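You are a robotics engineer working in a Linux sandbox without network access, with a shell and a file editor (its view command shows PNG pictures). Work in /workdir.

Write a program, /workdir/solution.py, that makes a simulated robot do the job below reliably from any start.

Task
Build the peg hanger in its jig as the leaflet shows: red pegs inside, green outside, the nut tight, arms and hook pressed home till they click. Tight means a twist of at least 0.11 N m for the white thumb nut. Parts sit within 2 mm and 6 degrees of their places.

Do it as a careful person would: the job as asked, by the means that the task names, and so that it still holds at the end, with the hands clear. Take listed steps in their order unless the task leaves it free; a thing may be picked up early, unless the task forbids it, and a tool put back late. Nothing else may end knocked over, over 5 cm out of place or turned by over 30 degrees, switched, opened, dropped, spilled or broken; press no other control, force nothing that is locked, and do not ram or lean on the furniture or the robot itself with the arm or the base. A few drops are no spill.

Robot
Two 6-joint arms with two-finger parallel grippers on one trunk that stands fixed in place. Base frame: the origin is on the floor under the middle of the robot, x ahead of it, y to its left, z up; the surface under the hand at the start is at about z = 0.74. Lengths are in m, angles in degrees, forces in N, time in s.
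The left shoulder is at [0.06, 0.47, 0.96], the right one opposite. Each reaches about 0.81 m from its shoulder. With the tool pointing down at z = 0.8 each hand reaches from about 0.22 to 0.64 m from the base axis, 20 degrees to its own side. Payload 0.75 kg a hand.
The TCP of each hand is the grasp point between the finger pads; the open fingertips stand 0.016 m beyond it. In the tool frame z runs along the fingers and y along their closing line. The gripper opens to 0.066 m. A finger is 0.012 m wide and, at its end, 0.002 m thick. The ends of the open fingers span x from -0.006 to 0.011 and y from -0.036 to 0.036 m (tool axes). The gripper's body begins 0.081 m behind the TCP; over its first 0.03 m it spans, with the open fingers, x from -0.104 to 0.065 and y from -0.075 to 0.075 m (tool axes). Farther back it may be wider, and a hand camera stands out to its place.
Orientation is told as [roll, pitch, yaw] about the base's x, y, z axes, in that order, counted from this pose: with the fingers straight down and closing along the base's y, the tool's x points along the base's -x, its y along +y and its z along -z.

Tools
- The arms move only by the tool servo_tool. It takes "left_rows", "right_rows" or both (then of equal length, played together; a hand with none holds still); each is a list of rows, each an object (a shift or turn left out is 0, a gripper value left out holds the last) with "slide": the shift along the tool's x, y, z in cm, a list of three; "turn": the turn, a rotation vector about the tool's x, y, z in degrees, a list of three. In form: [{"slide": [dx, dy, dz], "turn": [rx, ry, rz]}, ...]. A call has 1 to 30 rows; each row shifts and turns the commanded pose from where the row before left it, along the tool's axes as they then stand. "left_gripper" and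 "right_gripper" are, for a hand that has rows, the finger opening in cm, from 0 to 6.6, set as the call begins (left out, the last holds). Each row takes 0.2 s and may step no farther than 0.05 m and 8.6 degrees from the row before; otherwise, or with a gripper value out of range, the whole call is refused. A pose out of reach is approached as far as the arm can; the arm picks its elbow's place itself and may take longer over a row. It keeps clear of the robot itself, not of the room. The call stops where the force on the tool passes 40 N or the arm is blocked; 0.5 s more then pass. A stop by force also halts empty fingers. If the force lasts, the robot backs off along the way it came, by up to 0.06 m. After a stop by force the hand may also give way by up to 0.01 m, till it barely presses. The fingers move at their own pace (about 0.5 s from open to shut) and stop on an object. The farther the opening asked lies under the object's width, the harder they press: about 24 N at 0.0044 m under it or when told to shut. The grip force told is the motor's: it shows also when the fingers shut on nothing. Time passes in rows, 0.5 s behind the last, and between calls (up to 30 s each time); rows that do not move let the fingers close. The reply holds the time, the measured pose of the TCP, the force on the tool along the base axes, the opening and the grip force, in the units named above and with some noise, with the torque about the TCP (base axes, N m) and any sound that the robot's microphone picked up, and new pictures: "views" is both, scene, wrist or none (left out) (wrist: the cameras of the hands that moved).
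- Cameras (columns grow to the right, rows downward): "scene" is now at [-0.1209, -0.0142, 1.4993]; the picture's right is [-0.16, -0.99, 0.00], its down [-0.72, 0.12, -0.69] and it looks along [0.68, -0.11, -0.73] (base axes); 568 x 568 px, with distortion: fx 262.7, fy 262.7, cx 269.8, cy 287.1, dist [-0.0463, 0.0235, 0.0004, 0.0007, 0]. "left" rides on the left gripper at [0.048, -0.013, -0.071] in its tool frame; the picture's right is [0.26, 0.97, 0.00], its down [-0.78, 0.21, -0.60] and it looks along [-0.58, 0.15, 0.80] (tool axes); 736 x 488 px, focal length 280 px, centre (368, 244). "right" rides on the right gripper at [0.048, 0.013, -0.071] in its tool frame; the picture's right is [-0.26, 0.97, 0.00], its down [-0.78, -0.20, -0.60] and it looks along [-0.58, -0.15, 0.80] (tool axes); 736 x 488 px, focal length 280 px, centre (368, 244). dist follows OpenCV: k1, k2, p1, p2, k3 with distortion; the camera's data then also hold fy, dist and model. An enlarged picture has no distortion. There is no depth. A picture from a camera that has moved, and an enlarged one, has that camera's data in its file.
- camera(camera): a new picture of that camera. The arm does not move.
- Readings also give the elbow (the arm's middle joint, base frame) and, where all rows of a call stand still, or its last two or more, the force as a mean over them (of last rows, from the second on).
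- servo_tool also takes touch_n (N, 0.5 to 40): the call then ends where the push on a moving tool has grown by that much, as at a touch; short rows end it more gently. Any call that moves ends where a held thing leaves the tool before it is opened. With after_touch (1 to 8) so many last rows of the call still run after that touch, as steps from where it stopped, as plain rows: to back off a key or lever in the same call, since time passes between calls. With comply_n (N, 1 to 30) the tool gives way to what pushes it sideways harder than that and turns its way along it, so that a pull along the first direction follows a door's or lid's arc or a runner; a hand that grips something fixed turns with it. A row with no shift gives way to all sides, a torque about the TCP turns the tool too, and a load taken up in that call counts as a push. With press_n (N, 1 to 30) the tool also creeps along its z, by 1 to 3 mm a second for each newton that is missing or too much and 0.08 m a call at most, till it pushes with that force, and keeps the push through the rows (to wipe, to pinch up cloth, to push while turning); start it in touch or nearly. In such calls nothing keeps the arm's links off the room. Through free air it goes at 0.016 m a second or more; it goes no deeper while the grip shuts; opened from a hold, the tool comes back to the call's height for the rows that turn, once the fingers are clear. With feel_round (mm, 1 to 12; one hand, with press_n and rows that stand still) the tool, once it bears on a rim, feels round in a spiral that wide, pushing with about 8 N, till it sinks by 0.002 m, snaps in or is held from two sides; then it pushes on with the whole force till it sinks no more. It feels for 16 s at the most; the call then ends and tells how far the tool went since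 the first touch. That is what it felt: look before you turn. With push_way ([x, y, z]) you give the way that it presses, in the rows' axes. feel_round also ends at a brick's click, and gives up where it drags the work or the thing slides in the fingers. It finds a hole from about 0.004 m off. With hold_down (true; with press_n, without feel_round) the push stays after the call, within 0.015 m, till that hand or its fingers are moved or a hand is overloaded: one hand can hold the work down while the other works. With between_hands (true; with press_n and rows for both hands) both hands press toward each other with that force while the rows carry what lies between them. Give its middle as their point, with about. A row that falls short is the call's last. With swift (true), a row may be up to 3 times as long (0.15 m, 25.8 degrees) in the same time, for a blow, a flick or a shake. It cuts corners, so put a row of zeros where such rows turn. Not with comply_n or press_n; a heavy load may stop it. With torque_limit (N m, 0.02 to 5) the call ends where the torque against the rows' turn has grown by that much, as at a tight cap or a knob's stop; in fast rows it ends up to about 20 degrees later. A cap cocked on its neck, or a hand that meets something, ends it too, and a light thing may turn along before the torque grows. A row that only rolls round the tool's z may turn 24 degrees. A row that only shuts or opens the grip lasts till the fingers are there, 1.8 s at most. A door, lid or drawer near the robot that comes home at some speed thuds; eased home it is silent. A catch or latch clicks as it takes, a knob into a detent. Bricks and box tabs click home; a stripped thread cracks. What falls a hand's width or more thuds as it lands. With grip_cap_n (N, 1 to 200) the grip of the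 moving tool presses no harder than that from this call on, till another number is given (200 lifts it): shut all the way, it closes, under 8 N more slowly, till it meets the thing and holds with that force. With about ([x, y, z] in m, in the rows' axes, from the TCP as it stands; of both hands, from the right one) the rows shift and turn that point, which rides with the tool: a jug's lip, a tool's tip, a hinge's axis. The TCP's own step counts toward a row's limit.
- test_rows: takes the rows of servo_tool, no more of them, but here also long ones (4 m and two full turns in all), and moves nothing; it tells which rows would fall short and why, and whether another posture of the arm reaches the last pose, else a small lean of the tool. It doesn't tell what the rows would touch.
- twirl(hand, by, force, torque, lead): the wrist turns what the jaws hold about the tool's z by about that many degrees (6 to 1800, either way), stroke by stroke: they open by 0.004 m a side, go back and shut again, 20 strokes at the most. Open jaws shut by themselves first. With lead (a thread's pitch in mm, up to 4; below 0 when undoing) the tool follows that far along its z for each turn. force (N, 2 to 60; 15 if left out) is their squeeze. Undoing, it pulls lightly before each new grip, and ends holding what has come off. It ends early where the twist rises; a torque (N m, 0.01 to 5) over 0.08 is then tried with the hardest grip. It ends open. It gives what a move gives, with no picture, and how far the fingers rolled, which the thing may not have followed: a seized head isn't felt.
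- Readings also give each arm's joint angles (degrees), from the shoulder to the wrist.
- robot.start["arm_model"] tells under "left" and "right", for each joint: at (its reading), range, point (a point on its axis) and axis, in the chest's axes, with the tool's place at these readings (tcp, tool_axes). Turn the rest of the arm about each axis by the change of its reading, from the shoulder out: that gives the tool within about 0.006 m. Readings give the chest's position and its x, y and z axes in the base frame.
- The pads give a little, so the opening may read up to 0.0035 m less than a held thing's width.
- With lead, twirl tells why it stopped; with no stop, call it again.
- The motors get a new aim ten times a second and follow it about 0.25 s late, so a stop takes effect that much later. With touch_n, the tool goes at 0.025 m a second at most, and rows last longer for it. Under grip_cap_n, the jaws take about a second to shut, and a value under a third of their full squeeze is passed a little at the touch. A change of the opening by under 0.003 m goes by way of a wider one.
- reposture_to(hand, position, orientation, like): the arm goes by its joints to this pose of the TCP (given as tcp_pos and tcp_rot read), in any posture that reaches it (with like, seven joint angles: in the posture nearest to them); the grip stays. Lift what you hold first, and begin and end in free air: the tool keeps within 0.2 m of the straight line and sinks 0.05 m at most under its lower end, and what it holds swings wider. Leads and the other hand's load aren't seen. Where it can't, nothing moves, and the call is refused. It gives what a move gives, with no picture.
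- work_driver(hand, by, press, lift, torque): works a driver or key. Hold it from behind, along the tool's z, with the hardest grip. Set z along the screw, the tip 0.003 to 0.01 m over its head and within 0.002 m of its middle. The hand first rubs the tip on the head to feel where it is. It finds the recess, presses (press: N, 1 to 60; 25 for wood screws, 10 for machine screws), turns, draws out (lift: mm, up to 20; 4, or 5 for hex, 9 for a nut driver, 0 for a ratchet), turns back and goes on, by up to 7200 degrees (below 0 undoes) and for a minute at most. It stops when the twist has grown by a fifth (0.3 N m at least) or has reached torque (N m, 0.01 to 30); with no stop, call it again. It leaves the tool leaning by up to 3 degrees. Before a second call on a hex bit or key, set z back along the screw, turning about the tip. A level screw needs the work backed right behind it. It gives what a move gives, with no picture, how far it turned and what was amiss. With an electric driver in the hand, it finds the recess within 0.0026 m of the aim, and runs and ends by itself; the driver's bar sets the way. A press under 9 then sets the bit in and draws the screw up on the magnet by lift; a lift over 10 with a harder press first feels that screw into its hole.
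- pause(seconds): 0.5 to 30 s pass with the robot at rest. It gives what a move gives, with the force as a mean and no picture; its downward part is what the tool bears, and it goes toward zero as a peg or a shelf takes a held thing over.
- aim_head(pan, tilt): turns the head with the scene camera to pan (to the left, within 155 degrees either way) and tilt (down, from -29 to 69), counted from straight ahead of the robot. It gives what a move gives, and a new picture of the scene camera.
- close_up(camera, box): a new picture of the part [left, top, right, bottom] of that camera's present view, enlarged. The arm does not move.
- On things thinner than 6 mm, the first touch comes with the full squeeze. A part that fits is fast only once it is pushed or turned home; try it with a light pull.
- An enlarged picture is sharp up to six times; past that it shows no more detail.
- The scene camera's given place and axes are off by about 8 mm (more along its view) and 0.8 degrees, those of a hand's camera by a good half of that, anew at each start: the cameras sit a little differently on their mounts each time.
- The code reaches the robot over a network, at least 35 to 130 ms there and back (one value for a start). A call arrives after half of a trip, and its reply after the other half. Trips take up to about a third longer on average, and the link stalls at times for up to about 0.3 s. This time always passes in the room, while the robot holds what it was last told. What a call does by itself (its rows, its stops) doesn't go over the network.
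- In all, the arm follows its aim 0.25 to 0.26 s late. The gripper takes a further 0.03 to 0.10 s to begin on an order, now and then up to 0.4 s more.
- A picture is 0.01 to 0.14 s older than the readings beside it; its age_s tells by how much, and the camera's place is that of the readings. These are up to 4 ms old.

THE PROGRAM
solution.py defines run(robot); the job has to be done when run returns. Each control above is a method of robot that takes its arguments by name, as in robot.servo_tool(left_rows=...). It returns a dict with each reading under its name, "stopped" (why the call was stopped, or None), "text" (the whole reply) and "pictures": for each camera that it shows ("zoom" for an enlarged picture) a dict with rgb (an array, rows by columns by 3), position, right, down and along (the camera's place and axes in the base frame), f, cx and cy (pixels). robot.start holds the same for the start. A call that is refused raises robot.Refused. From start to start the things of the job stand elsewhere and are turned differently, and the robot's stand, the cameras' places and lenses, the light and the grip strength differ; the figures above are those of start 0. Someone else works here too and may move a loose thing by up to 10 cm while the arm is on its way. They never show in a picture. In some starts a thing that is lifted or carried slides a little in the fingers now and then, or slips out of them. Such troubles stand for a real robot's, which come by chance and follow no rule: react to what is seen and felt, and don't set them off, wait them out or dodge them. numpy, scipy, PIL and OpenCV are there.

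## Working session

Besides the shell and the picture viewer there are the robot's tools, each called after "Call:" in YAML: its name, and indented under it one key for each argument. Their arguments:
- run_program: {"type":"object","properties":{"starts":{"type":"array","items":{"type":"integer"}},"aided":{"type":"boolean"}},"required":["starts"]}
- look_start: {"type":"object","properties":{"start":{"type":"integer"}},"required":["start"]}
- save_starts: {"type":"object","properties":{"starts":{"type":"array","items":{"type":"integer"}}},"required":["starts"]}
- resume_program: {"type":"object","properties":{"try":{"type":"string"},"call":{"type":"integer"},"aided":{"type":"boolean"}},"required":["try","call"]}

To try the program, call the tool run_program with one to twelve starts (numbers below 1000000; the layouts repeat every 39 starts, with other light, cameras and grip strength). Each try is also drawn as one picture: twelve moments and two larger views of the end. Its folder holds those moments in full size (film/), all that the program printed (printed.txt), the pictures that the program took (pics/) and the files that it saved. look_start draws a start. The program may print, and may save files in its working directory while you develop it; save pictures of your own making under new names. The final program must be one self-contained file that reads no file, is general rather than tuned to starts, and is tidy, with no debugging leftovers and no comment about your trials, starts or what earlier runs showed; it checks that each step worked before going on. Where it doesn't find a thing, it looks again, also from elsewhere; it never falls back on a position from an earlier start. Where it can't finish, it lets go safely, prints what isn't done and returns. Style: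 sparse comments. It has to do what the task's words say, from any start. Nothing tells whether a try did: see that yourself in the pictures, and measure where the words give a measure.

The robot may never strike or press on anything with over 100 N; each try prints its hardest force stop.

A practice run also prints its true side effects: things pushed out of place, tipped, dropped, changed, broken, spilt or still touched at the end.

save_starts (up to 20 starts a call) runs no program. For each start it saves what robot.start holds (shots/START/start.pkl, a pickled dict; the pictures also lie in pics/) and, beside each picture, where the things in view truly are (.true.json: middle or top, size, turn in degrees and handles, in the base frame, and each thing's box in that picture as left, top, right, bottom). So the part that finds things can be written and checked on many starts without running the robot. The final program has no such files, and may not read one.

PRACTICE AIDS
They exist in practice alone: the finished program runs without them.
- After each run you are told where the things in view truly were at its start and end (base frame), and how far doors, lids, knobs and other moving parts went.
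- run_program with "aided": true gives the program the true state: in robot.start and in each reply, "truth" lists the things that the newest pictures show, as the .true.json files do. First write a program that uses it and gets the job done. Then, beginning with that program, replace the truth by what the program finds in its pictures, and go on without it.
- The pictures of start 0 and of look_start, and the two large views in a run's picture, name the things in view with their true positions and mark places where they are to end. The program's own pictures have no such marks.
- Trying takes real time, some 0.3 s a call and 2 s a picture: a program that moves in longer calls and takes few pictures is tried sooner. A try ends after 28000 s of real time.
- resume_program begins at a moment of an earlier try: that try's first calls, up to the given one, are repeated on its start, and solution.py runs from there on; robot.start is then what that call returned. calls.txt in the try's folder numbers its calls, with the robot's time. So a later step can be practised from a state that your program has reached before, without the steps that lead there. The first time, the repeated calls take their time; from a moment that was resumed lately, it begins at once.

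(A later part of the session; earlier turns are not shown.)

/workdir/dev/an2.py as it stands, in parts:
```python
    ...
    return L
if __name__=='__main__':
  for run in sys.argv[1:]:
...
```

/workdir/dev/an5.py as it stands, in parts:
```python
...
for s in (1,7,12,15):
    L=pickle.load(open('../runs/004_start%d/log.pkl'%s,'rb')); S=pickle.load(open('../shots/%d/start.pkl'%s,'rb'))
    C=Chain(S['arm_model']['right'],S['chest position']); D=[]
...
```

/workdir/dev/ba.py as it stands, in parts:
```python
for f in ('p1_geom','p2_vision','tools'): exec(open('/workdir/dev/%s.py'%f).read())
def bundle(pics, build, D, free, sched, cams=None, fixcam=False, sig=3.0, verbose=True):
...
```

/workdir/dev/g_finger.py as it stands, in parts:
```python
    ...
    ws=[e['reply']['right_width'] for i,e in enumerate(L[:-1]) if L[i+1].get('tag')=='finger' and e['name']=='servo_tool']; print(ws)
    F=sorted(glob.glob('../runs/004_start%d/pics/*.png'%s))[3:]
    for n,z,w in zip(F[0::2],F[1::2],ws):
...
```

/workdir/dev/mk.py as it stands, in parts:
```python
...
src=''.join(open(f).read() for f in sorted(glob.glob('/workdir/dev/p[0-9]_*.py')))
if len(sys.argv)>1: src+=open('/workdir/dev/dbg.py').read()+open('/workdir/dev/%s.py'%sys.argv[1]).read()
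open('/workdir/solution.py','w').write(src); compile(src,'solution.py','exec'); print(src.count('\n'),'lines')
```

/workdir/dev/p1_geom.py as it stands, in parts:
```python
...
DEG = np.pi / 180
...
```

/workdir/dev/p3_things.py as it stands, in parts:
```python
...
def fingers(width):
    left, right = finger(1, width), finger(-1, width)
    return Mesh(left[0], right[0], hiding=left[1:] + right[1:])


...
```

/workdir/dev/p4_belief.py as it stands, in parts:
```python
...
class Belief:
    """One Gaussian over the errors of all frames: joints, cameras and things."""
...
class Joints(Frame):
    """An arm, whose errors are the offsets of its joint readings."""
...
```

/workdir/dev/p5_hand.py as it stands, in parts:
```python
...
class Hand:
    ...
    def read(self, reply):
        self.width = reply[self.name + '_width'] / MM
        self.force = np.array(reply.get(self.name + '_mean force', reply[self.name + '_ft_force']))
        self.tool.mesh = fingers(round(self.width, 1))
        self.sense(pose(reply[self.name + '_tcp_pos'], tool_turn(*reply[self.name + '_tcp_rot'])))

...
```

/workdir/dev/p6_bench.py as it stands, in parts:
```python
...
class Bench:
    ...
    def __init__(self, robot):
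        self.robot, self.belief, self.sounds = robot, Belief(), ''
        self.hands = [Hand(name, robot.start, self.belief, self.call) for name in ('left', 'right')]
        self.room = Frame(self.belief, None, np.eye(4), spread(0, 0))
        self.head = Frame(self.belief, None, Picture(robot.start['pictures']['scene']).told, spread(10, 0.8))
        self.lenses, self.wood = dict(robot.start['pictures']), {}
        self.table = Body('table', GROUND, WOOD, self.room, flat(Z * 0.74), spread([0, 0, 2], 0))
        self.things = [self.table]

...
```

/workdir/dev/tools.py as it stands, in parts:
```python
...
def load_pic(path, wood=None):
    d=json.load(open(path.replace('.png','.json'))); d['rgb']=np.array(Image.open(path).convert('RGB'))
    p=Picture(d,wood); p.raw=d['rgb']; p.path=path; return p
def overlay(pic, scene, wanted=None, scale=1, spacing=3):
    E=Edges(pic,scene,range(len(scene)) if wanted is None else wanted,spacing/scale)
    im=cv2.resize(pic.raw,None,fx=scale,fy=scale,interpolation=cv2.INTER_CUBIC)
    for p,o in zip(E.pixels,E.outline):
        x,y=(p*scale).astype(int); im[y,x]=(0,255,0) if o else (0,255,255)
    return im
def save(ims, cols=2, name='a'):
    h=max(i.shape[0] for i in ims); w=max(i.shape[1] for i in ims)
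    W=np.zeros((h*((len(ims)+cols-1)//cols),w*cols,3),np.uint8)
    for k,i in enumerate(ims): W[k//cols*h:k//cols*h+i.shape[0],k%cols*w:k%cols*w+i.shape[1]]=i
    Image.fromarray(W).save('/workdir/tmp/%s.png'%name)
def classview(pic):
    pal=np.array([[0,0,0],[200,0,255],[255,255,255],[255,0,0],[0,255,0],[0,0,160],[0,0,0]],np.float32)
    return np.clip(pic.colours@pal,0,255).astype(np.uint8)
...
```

```bash
cd /workdir/dev; cat > view.py <<'E'
# view.py RUN cols scale n n n ...   (n: call number in trace.txt; 'c' suffix = class view, 'r' = raw)
import sys,os
for f in ('p1_geom','p2_vision','p3_things','tools'): exec(open('/workdir/dev/%s.py'%f).read())
def files(run):
    LOG,SC,start=pickle.load(open(run+'/log.pkl','rb')); F=sorted((f for f in glob.glob(run+'/pics/*.png') if not os.path.basename(f).startswith('000')),key=lambda f:int(os.path.basename(f).split('_')[0]))
    k=0; out={}
    for i,e in enumerate(LOG):
        if e['reply'].get('pictures'):
            if k<len(F): out[i+1]=F[k]
            k+=1
    assert k==len(F),(k,len(F))
    return LOG,SC,start,out
def rundir(a): return a if os.path.isdir(a) else sorted(glob.glob('/workdir/runs/*%s_start%s'%tuple(a.split('/'))))[-1]
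if __name__=='__main__':
    LOG,SC,start,F=files(rundir(sys.argv[1])); ims=[]; scale=float(sys.argv[3])
    for a in sys.argv[4:]:
        n=int(a.rstrip('cr')); sc=SC.get(n); p=load_pic(F[n],sc and sc[2])
        if a[-1]=='c': im=classview(p)
        elif a[-1]=='r' or not sc: im=p.raw
        else:
            scene=[(globals()[m] if isinstance(m,str) else fingers(m[1] or 66),T,c) for _,m,T,c in sc[0]]
            im=overlay(p,scene,range(len(sc[1])),spacing=2.5 if scale>=1 else 1.2)
        im=cv2.resize(im,None,fx=scale,fy=scale,interpolation=cv2.INTER_AREA); cv2.putText(im,a,(4,14),0,0.5,(255,255,0),1); ims.append(im)
    save(ims,int(sys.argv[2]))
E
cd ..; R=$(ls -d runs/* | tail -1); echo $R; cut -c1-200 $R/trace.txt | head -150
```

```text
runs/005_start0
   1 left move  at [ 432.1  342.2 1058.2] err [-0.7 -0.1 -0.1] mm [ 0.   0.1 -0. ] deg w 65.9 F [-2.5  0.8 -1.2] 
   2 left move  at [ 339.3  497.  1010.1] err [-0.7 -1.3 -0.1] mm [ 0.1 -0.2  0. ] deg w 65.9 F [ 4.3 -0.2  1.7] 
   3 left grip  at [ 339.2  497.1 1010. ]  w 65.9 F [4.7 0.1 1.4] 
   4    see left fingers 0.97 [-0.8 -3.   3.5] mm [-0.  -0.1  0. ] deg sd [0.1 0.2 0.4 0.2 0.2 0.1]
   5    see left fingers 0.98 [ 0.  -0.2  0.4] mm [ 0.1 -0.   0. ] deg sd [0.1 0.1 0.3 0.1 0.2 0.1]
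   6 left grip  at [ 338.9  497.5 1009.9]  w 40.0 F [3.9 0.3 1.2] 
   7    see left fingers 0.98 [-0.  -0.1  0.2] mm [-0.  0.  0.] deg sd [0.1 0.1 0.2 0.1 0.1 0.1]
   8 left grip  at [ 338.7  497.6 1009.8]  w 24.1 F [ 3.1 -0.3  0.9] 
   9    see left fingers 0.84 [-0.  -0.   0.1] mm [-0.  0.  0.] deg sd [0.1 0.1 0.2 0.1 0.1 0.1]
  10 left grip  at [ 338.5  498.  1009.7]  w 65.9 F [3.6 0.1 1. ] 
  11 right move  at [ 370.  -657.  1027.8] err [-0.1 -0.3 -2.2] mm [ 0.1  0.3 -0. ] deg w 65.9 F [-0.1  0.4 -2.8] 
  12 right move  at [ 338.9 -497.9 1009.9] err [-1.1  0.2 -0.3] mm [-0.1  0.1 -0.1] deg w 65.9 F [ 3.7 -1.   0.7] 
  13 right grip  at [ 338.8 -497.8 1009.8]  w 65.9 F [ 4.  -1.2  0.9] 
  14    see right fingers 0.98 [ 5.  -2.9  2.1] mm [-0.1  0.2 -0.3] deg sd [0.1 0.2 0.4 0.2 0.2 0.1]
  15    see right fingers 0.99 [-0.  -0.1  0.2] mm [ 0.  0. -0.] deg sd [0.1 0.1 0.3 0.1 0.2 0.1]
  16 right grip  at [ 339.6 -497.2 1009.7]  w 40.0 F [ 3.8 -0.8  0.7] 
  17    see right fingers 1.0 [-0.  -0.   0.1] mm [-0.  0. -0.] deg sd [0.1 0.1 0.2 0.1 0.2 0.1]
  18 right grip  at [ 339.4 -497.1 1009.6]  w 24.1 F [ 3.6 -0.9  0.9] 
  19    see right fingers 1.0 [ 0.  -0.   0.1] mm [-0.  0. -0.] deg sd [0.1 0.1 0.2 0.1 0.1 0.1]
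  20 right grip  at [ 338.7 -497.  1009.5]  w 65.9 F [ 3.1 -0.6  0.4] 
  26    see scene cover disc 0.93 [  7.8   0.4 -17.3] mm [0.4 1.2 1. ] deg sd [1.8 0.6 4.9 0.3 1.5 1.5]
  26    see scene arm 0.97 [-2.2  1.4  4.4] mm [-0.7 -0.8 -0.6] deg sd [1.6 0.3 4.2 0.3 0.4 0.3]
  26    see scene arm 0.96 [-1.6 -0.   2. ] mm [-0.3 -0.3 -0.2] deg sd [1.2 0.3 3.8 0.3 0.3 0.3]
  26    see scene arm 0.92 [-2.2  0.1  2.8] mm [-0.1 -0.1  0.4] deg sd [0.9 0.2 3.4 0.3 0.3 0.3]
  26    see scene arm 0.98 [-1.8 -0.1  2.5] mm [-0.1  0.1  0.4] deg sd [0.6 0.2 3.  0.3 0.3 0.3]
  26    see scene thumb nut 0.96 [-0.4  0.5 -1. ] mm [ 0.1  0.2 -0.1] deg sd [0.8 0.3 2.7 0.4 1.  1. ]
  26    see scene hook 0.91 [-1.8  0.7  3.8] mm [0.5 0.6 0.1] deg sd [0.5 0.2 2.2 0.2 0.3 0.4]
  27    see scene red peg 0.79 [-5.4  3.6 -4.9] mm [0.  1.  0.1] deg sd [0.9 0.2 3.4 0.3 1.8 1.9]
  27    see scene red peg 0.9 [-0.2 -0.1 -1.4] mm [-0.1  0.6  0. ] deg sd [1.  0.2 3.2 0.3 1.  1.1]
  27    see scene red peg 0.93 [-0.1 -0.2 -1.2] mm [-0.1  0.4 -0.1] deg sd [1.1 0.2 3.  0.3 1.  1. ]
  27    see scene red peg 0.94 [ 0.1 -0.2 -0.6] mm [ 0.   0.4 -0.1] deg sd [1.1 0.2 2.7 0.3 0.9 1. ]
  27    see scene green peg 0.81 [-0.1  0.  -0.7] mm [0.1 1.5 0.9] deg sd [0.6 0.2 2.3 0.3 1.  1. ]
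  27    see scene green peg 0.97 [ 0.1 -0.   0.1] mm [-0.   0.2  0.1] deg sd [0.7 0.2 2.3 0.3 0.9 1. ]
  27    see scene green peg 0.94 [ 0.  -0.1 -0.1] mm [-0.1  0.2  0.1] deg sd [0.8 0.2 2.3 0.3 0.9 0.9]
  27    see scene green peg 0.9 [ 0.  -0.1 -0.1] mm [-0.2  0.1 -0.2] deg sd [0.8 0.2 2.1 0.3 0.9 1. ]
  28    see scene hub 0.88 [ 0.8 -0.5  0.8] mm [-0.  -6.7 -7.3] deg sd [0.1 0.2 1.6 0.1 0.2 0.2]
  28   est table [350.   0. 766.] yaw 0.0 tilt 0.0
  28   est board [576.4 154.3 750.2] yaw -0.7 tilt 0.0
  28   est cover disc [497.2 235.1 754.5] yaw -1.5 tilt 0.5
  28   est arm [616.1 243.5 759.5] yaw -0.7 tilt 0.3
  28   est arm [615.6 183.7 759.4] yaw -0.7 tilt 0.3
  28   est arm [614.8 124.  759.5] yaw -0.7 tilt 0.4
  28   est arm [614.2  64.1 759.4] yaw -0.7 tilt 0.4
  28   est thumb nut [495.8 155.3 755.3] yaw -0.6 tilt 0.1
  28   est hook [494.8  75.5 795.1] yaw -90.7 tilt 0.3
  28   est rack [ 560.8 -450.4  777.4] yaw -0.4 tilt 0.0
  28   est red peg [ 511.2 -375.2  791.9] yaw -0.5 tilt 0.3
  28   est red peg [ 510.9 -425.1  791.9] yaw -0.7 tilt 0.2
  28   est red peg [ 510.7 -475.1  792. ] yaw -0.6 tilt 0.2
  28   est red peg [ 510.4 -525.2  792. ] yaw -0.6 tilt 0.2
  28   est green peg [ 591.2 -375.8  791.9] yaw -2.0 tilt 0.4
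  28   est green peg [ 591.  -425.6  791.9] yaw -0.5 tilt 0.1
  28   est green peg [ 590.7 -475.6  792. ] yaw -0.6 tilt 0.1
  28   est green peg [ 590.4 -525.7  792. ] yaw -0.3 tilt 0.2
  28   est jig [ 553.9 -154.9  785.2] yaw 0.1 tilt 0.0
  28   est hub [ 553.9 -154.9  847.2] yaw 0.1 tilt 0.0
  28    left offsets [0. 0. 0. 0. 0. 0.] mount [ 0.   0.8 -5.3] mm [ 0.  -0.  -0.1] deg
  28    right offsets [0. 0. 0. 0. 0. 0.] mount [ 0.1 -4.6 -3.9] mm [0.  0.1 0.4] deg
  29 left move  at [491.3 204.2 897.8] err [-1.7 -1.1 -1. ] mm [0.1 0.5 0.1] deg w 65.9 F [-6.   3.6 -0.4] 
  30    see left cover disc 0.99 [ 6.6  3.2 -1.3] mm [-1.5  2.   0.9] deg sd [0.3 0.5 0.9 0.6 1.  1.4]
  30    see left arm 1.0 [ 0.6 -1.9  0.2] mm [ 0.3  0.9 -1.1] deg sd [0.3 0.3 0.8 0.4 0.5 0.3]
  30    see left arm 0.9 [-0.1 -0.1  0.1] mm [ 0.1 -0.8 -0.3] deg sd [0.2 0.2 0.6 0.3 0.4 0.3]
  30    see left arm 0.98 [-0.  -0.  -0.2] mm [-0.3 -0.3  0. ] deg sd [0.2 0.2 0.6 0.3 0.4 0.2]
  30    see left arm 0.93 [ 0.   0.1 -0.1] mm [-0.2 -0.3 -0. ] deg sd [0.2 0.2 0.5 0.2 0.3 0.2]
  30    see left thumb nut 0.83 [0.1 0.4 0.7] mm [-0.2 -0.3 -0.1] deg sd [0.1 0.2 0.5 0.4 0.8 1. ]
  30    see left hook 0.94 [0.  0.1 0. ] mm [-0.  -0.1 -0.1] deg sd [0.2 0.2 0.5 0.2 0.2 0.4]
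  31 right move  at [ 459.9 -454.9  964.4] err [-0.8 -1.2 -1.9] mm [ 0.1 -0.1  0.1] deg w 65.9 F [-4.6 -0.3 -0.7] 
  32    see right red peg 0.63 [-40.8  -0.2  13.8] mm [ 1.6 -5.3  2.5] deg sd [0.4 1.2 2.7 0.4 1.2 1.5]
  32    see right red peg 0.82 [-1.9  3.7 -1.4] mm [-0.   1.1 -1.5] deg sd [0.1 0.4 1.9 0.3 0.9 1. ]
  32    see right red peg 0.72 [-0.6 -0.3 -3.9] mm [-0.4 -0.2  1. ] deg sd [0.2 0.3 1.  0.3 0.8 1. ]
  32    see right red peg 0.0 [0. 0. 0.] mm [0. 0. 0.] deg sd [0.4 0.5 1.1 0.3 0.9 1.1]
  32    see right green peg 0.61 [ 1.8  1.5 -5.7] mm [-0.4  1.7  0.7] deg sd [0.2 0.2 0.7 0.2 0.8 1. ]
  32    see right green peg 0.87 [ 0.7 -0.3  0.9] mm [-0.2  0.   2.4] deg sd [0.1 0.1 0.7 0.2 0.7 0.9]
  32    see right green peg 0.91 [ 0.4 -0.1  0.8] mm [-0.2 -0.8  2. ] deg sd [0.2 0.1 0.7 0.2 0.7 0.8]
  32    see right green peg None [0. 0. 0.] mm [0. 0. 0.] deg sd [0.3 0.3 0.8 0.3 0.8 1.1]
  33 right move  at [ 466.4 -216.3  985.2] err [ 0.7 -0.4  2.6] mm [0.2 0.5 0.1] deg w 65.9 F [-6.1 -2.9 -1.7] 
  34    see right hub 0.0 [0. 0. 0.] mm [0. 0. 0.] deg sd [2.1 1.9 1.7 0.4 0.4 0.4]
  34   est table [350.    0.  766.1] yaw 0.0 tilt 0.0
  34   est board [569.9 147.1 750.5] yaw -0.3 tilt 0.0
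  34   est cover disc [490.2 227.6 754.8] yaw -1.3 tilt 0.8
  34   est arm [608.7 236.7 760. ] yaw -0.3 tilt 0.4
  34   est arm [608.9 176.8 759.7] yaw -0.3 tilt 0.1
  34   est arm [608.5 116.8 759.9] yaw -0.5 tilt 0.2
  34   est arm [608.3  56.8 759.9] yaw -0.4 tilt 0.2
  34   est thumb nut [489.7 147.5 755.5] yaw -0.3 tilt 0.3
  34   est hook [489.1  67.6 795.3] yaw -90.3 tilt 0.2
  34   est rack [ 559.5 -459.6  777.5] yaw -0.0 tilt 0.0
  34   est red peg [ 509.2 -384.4  791.9] yaw 0.1 tilt 0.6
  34   est red peg [ 509.3 -434.7  791.9] yaw -0.1 tilt 0.6
  34   est red peg [ 509.2 -485.   792. ] yaw 0.5 tilt 0.5
  34   est red peg [ 509.5 -535.   792.1] yaw -0.2 tilt 0.3
  34   est green peg [ 589.3 -384.4  791.9] yaw -1.8 tilt 0.4
  34   est green peg [ 589.5 -434.3  792. ] yaw -1.9 tilt 0.3
  34   est green peg [ 589.5 -484.4  792.1] yaw -2.4 tilt 0.2
  34   est green peg [ 589.6 -534.9  792.1] yaw 0.0 tilt 0.3
  34   est jig [ 550.2 -163.   785.4] yaw 0.5 tilt 0.0
  34   est hub [ 550.2 -163.   847.4] yaw 0.5 tilt 0.1
  34    left offsets [ 1.   0.1 -0.2  1.5  0.9 -0.3] mount [ 0.   0.8 -5.3] mm [-0.  -0.  -0.1] deg
  34    right offsets [ 4.3  0.1 -0.4  0.1  0.4  1.7] mount [ 0.1 -4.5 -3.8] mm [0.1 0.1 0.5] deg
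  35 left move  at [ 340.2  500.3 1011.6] err [0.2 2.  1.4] mm [ 0.2 -0.2  0.1] deg w 65.9 F [4.4 0.6 1.1] 
  36 right move  at [ 340.  -498.7 1010.6] err [-0.  -0.6  0.4] mm [ 0.  -0.6  0.1] deg w 65.9 F [ 3.8 -0.2  1.3] 
  36 PLAN hook 8.4 left pick lean 28 yaw -90 goal [330.  -90.  740.1] yaw -60 lean 28
  38    !! servo_tool ['left hand out of reach, approached as far as the arm can: row 6 (row 6: joint 4, 6 at its end (1 is at the shoulder); short by 0.034 m and 7.0 degrees)'] None
  39    !! servo_tool ['left hand out of reach, approached as far as the arm can: row 1 (row 1: joint 4, 6 at its end (1 is at the shoulder); short by 0.011 m and 7.0 degrees)'] None
  40    !! servo_tool ['left hand out of reach, approached as far as the arm can: row 11 (row 11: joint 6 at its end (1 is at the shoulder); short by 0.037 m and 7.0 degrees)'] None
  41    !! servo_tool ['left hand out of reach, approached as far as the arm can: row 1 (row 1: joint 6 at its end (1 is at the shoulder); short by 0.032 m and 3.0 degrees)'] None
  42 left move  at [533.7 240.2 898.7] err [ 44.5 170.3  76.6] mm [10.5 50.8 61.7] deg w 65.9 F [-0.5 -0.1 -2.7] 
  43    see left hook 0.88 [  2.6 -12.8  -6.2] mm [2.7 0.8 0.6] deg sd [0.3 0.4 0.8 0.1 0.3 0.2]
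  44    !! servo_tool ['left hand out of reach, approached as far as the arm can: row 14 (row 14: joint 4 at its end (1 is at the shoulder); short by 0.009 m and 3.0 degrees)'] None
  44 left move  at [238.8 402.  852.5] err [-252.4  329.7   62. ] mm [ 20.1   8.  -37.1] deg w 32.8 F [ 3.3 -0.6 -0.6] 
  45    see left hook None [0. 0. 0.] mm [0. 0. 0.] deg sd [2.1 2.8 3.  0.4 0.4 0.4]
  46    !! servo_tool ['left hand out of reach, approached as far as the arm can: row 2 (row 2: joint 4 at its end (1 is at the shoulder); short by 0.011 m and 8.0 degrees)'] None
  46 left move  at [228.  402.8 845.6] err [-263.2  330.5   75.1] mm [ 19.    5.7 -44.7] deg w 32.8 F [ 4.4 -1.1 -0.8] 
  47    !! servo_tool ['left hand out of reach, approached as far as the arm can: row 2 (row 2: joint 4 at its end (1 is at the shoulder); short by 0.012 m and 8.0 degrees)'] None
  47 left move  at [218.4 403.8 837.6] err [-272.8  331.5   67.1] mm [ 17.9   3.2 -51.3] deg w 32.8 F [ 4.2 -0.7 -1.1] 
  48    !! servo_tool ['left hand out of reach, approached as far as the arm can: row 2 (row 2: joint 4 at its end (1 is at the shoulder); short by 0.011 m and 8.0 degrees)'] None
  48 left move  at [208.5 403.5 831.3] err [-282.7  331.2   60.7] mm [ 16.7   0.8 -59. ] deg w 32.8 F [ 4.2 -1.3 -1.4] 
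  49    !! servo_tool ['left hand out of reach, approached as far as the arm can: row 2 (row 2: joint 4 at its end (1 is at the shoulder); short by 0.012 m and 8.0 degrees)'] None
  49 left move  at [197.9 404.4 823.9] err [-293.3  332.2   53.4] mm [ 15.7  -1.9 -66.1] deg w 32.8 F [ 2.6 -0.5  0.6] 
  50    !! servo_tool ["left hand out of reach, approached as far as the arm can: row 2 (row 2: the arm would meet the robot's body; short by 0.011 m and 7.0 degrees)"] None
  50 left move  at [190.1 405.8 817.7] err [-301.1  333.6   47.2] mm [ 14.6  -4.2 -72.3] deg w 32.8 F [ 4.2 -0.4 -1.6] 
  51    !! servo_tool ["left hand out of reach, approached as far as the arm can: row 1 (row 1: the arm would meet the robot's body; short by 0.012 m and 8.0 degrees)"] None
  51 left move  at [190.  405.8 817.7] err [-301.2  333.6   47.2] mm [ 14.6  -4.3 -72.4] deg w 32.8 F [ 3.  -1.1 -1.7] 
  52    !! servo_tool ["left hand out of reach, approached as far as the arm can: row 1 (row 1: the arm would meet the robot's body; short by 0.012 m and 8.0 degrees)"] None
  52 left move  at [189.9 405.8 817.6] err [-301.3  333.6   47.1] mm [ 14.6  -4.3 -72.4] deg w 32.8 F [ 3.2 -1.7 -1.1] 
  53    !! servo_tool ["left hand out of reach, approached as far as the arm can: row 1 (row 1: the arm would meet the robot's body; short by 0.012 m and 8.0 degrees)"] None
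  53 left move  at [189.8 405.8 817.6] err [-301.4  333.6   47.1] mm [ 14.6  -4.3 -72.4] deg w 32.8 F [ 2.8 -1.2 -2. ] 
  53 left settle False at [189.8 405.8 817.6] err [-304.6  339.3   46.1] mm [ 14.6  -4.3 -72.4] deg w 32.8 F [ 2.8 -1.2 -2. ] 
  54 left grip  at [189.5 405.8 817.5]  w 0.0 F [ 2.7 -0.2 -2.2] 
  55 left grip  at [189.3 405.7 817.6]  w 33.1 F [ 2.7 -0.1 -2.6] 
  56 left move  at [189.4 402.  859.1] err [ 0.2 -3.7  1.5] mm [-11.9  -0.7 -39.5] deg w 33.1 F [-0.4 -0.8 -3.1] 
  56 PLAN arm 0.9 left pick lean 4 yaw -1 goal [330.  -60.  751.2] yaw 90 lean 2
  57    !! servo_tool ['left hand out of reach, approached as far as the arm can: row 3 (row 3: joint 4 at its end (1 is at the shoulder); short by 0.006 m and 3.0 degrees)'] None
  58    !! servo_tool ["left hand out of reach, approached as far as the arm can: row 25 (row 25: the arm would meet the robot's body; short by 0.008 m and 0.0 degrees)"] None
  58 left move  at [-82.5 619.6 941.2] err [-665.7  381.   116.3] mm [137.9 -22.5  50.8] deg w 65.9 F [ 0.7 -0.4  2.3] 
  59    see left arm None [0. 0. 0.] mm [0. 0. 0.] deg sd [4.8 4.8 3.4 0.5 0.5 0.7]
  60    !! servo_tool ["left hand out of reach, approached as far as the arm can: row 1 (row 1: the arm would meet the robot's body; short by 0.006 m and 5.0 degrees)"] None
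  61    !! servo_tool ["left hand out of reach, approached as far as the arm can: row 1 (row 1: the arm would meet the robot's body; short by 0.016 m and 8.0 degrees)"] None
  62    !! servo_tool ['left hand out of reach, approached as far as the arm can: row 22 (row 22: joint 4 at its end (1 is at the shoulder); short by 0.032 m and 8.0 degrees)'] None
  63    !! servo_tool ['left hand out of reach, approached as far as the arm can: row 1 (row 1: joint 4 at its end (1 is at the shoulder); short by 0.021 m and 6.0 degrees)'] None
  64    !! servo_tool ['left hand out of reach, approached as far as the arm can: row 1 (row 1: joint 4 at its end (1 is at the shoulder); short by 0.035 m and 5.0 degrees)'] None
  65    !! servo_tool ['left hand out of reach, approached as far as the arm can: row 1 (row 1: joint 4 at its end (1 is at the shoulder); short by 0.022 m and 8.0 degrees)'] None
  66    !! servo_tool ['left hand out of reach, approached as far as the arm can: row 1 (row 1: joint 4 at its end (1 is at the shoulder); short by 0.029 m and 8.0 degrees)'] None
  68    !! servo_tool ['left hand out of reach, approached as far as the arm can: row 3 (row 3: joint 4 at its end (1 is at the shoulder); short by 0.007 m and 3.0 degrees)'] None
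  69    !! servo_tool ["left hand out of reach, approached as far as the arm can: row 18 (row 18: the arm can't take that pose from this posture; short by 0.019 m and 7.0 degrees)"] None
  70    !! servo_tool ['left hand out of reach, approached as far as the arm can: row 9 (row 9: joint 4 at its end (1 is at the shoulder); short by 0.012 m and 8.0 degrees)'] None
  71    !! servo_tool ['left hand out of reach, approached as far as the arm can: row 18 (row 18: joint 4 at its end (1 is at the shoulder); short by 0.009 m and 4.0 degrees)'] None
  72    !! servo_tool ['left hand out of reach, approached as far as the arm can: row 5 (row 5: joint 4 at its end (1 is at the shoulder); short by 0.02 m and 7.0 degrees)'] None
  73    !! servo_tool ['left hand out of reach, approached as far as the arm can: row 1 (row 1: joint 4 at its end (1 is at the shoulder); short by 0.014 m and 7.0 degrees)'] None
  74    !! servo_tool ['left hand out of reach, approached as far as the arm can: row 1 (row 1: joint 4 at its end (1 is at the shoulder); short by 0.011 m and 7.0 degrees)'] None
```

```bash
cd /workdir/dev; python3 - <<'E'
import pickle,numpy as np
np.set_printoptions(precision=1,suppress=True,linewidth=200)
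LOG,SC,start=pickle.load(open('../runs/005_start0/log.pkl','rb'))
for i in (28,34,36,37,38,39,40,41):
    e=LOG[i]; print(i+1,e['reply']['left_joint angles'],len(e['kw'].get('left_rows',[])),np.degrees(e.get('aim',0)),np.degrees(e.get('q',0)))
for r in LOG[36]['kw']['left_rows'][:12]: print(np.array(r['slide']),np.array(r['turn']))
exec(open('p1_geom.py').read()); exec(open('p4_belief.py').read())
for h in ('left','right'):
    j=Joints(Belief(),start['arm_model'][h],start['chest position']); print(j.zero/DEG,j.at/DEG,j.limits.T/DEG,j.wrist*1e3,j.links*1e3)
E
```

```text
29 [31.6, 34.3, 0.0, 70.5, 0.2, 75.7, -13.4] 19 [ 31.7  33.4  69.9  -0.   75.2 -14. ] [ 31.6  34.3  70.5   0.2  75.7 -13.4]
35 [-7.0, -14.0, 0.0, 114.5, -1.7, 78.4, -5.7] 19 [ -7.1 -15.4 114.9  -1.4  78.3  -5.2] [ -7.  -13.9 114.5  -1.6  78.4  -5.6]
37 [23.3, 27.5, 0.0, 90.3, -175.0, 10.7, 175.7] 30 0.0 0.0
38 [26.2, 30.5, 0.0, 89.4, -174.5, -17.4, 174.8] 30 0.0 0.0
39 [26.2, 30.8, 0.0, 89.2, -174.4, -17.8, 175.1] 30 0.0 0.0
40 [13.2, 46.2, 0.0, 56.5, -148.2, -88.0, 175.0] 30 0.0 0.0
41 [13.2, 45.9, 0.0, 56.3, -149.1, -89.1, 175.2] 30 0.0 0.0
42 [13.2, 45.8, 0.0, 56.2, -149.1, -89.1, 175.2] 1 [13.2 44.3 56.  31.2 89.  -4.8] [13.2 45.9 56.2 30.9 89.1 -4.8]
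[-2.7  1.1  0.5] [-5.6 -3.  -0.7]
[-2.3  0.9  0.3] [-4.9 -3.9 -0.8]
[-2.4  0.6  0.3] [-4.3 -4.4 -0.4]
[-2.5  0.3  0.3] [-3.7 -4.8 -0. ]
[-2.5  0.   0.3] [-3.  -5.1  0.3]
[-2.5 -0.3  0.3] [-2.3 -5.4  0.6]
[-2.5 -0.7  0.3] [-1.5 -5.5  0.9]
[-2.5 -1.   0.4] [-0.7 -5.6  1.1]
[-2.4 -1.3  0.4] [ 0.1 -5.6  1.3]
[-2.3 -1.6  0.4] [ 0.8 -5.5  1.4]
[-2.2 -1.9  0.4] [ 1.6 -5.3  1.6]
[-2.  -2.2  0.5] [ 2.3 -5.   1.7]
[37.7 78.8 11.2  0.2  0.  37.3] [18.9  7.5 80.9  0.1 92.8 18.6] [[-175. -104.    2. -175. -105. -175.]
 [ 175.   70.  178.  175.  126.  175.]] [  -0.1   -0.  -199.7] [305.9 300. ]
[-0.  78.8 11.2 -0.   0.  -0. ] [-31.    2.2  95.9  -0.   83.7 -30.9] [[-175. -104.    2. -175. -105. -175.]
 [ 175.   70.  178.  175.  126.  175.]] [  -0.1   -0.  -199.8] [305.8 300. ]
```

```bash
cd /workdir; ls; ls dev; wc -l dev/*.py
```

```text
dev
pics
runs
shots
solution.py
start0
tmp
an1.py
an2.py
an3.py
an4.py
an5.py
ba.py
cams.pkl
cams2.pkl
dbg.py
e1.py
e2.py
e3.py
ed.py
exp0.py
fcams.pkl
g_board.py
g_finger.py
g_hub.py
g_rack.py
kin.py
mk.py
mont.py
p1_geom.py
p2_vision.py
p3_things.py
p4_belief.py
p5_hand.py
p6_bench.py
p7_job.py
plot.py
sim0.py
tools.py
v1.py
view.py
   15 dev/an1.py
   33 dev/an2.py
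   28 dev/an3.py
   18 dev/an4.py
   26 dev/an5.py
   47 dev/ba.py
   65 dev/dbg.py
   27 dev/e1.py
   21 dev/e2.py
   22 dev/e3.py
    9 dev/ed.py
   49 dev/exp0.py
   27 dev/g_board.py
   60 dev/g_finger.py
   31 dev/g_hub.py
   18 dev/g_rack.py
   31 dev/kin.py
    4 dev/mk.py
   14 dev/mont.py
  190 dev/p1_geom.py
  200 dev/p2_vision.py
   70 dev/p3_things.py
  200 dev/p4_belief.py
  138 dev/p5_hand.py
  241 dev/p6_bench.py
   93 dev/p7_job.py
   11 dev/plot.py
   25 dev/sim0.py
   29 dev/tools.py
    7 dev/v1.py
   24 dev/view.py
 1773 total
```

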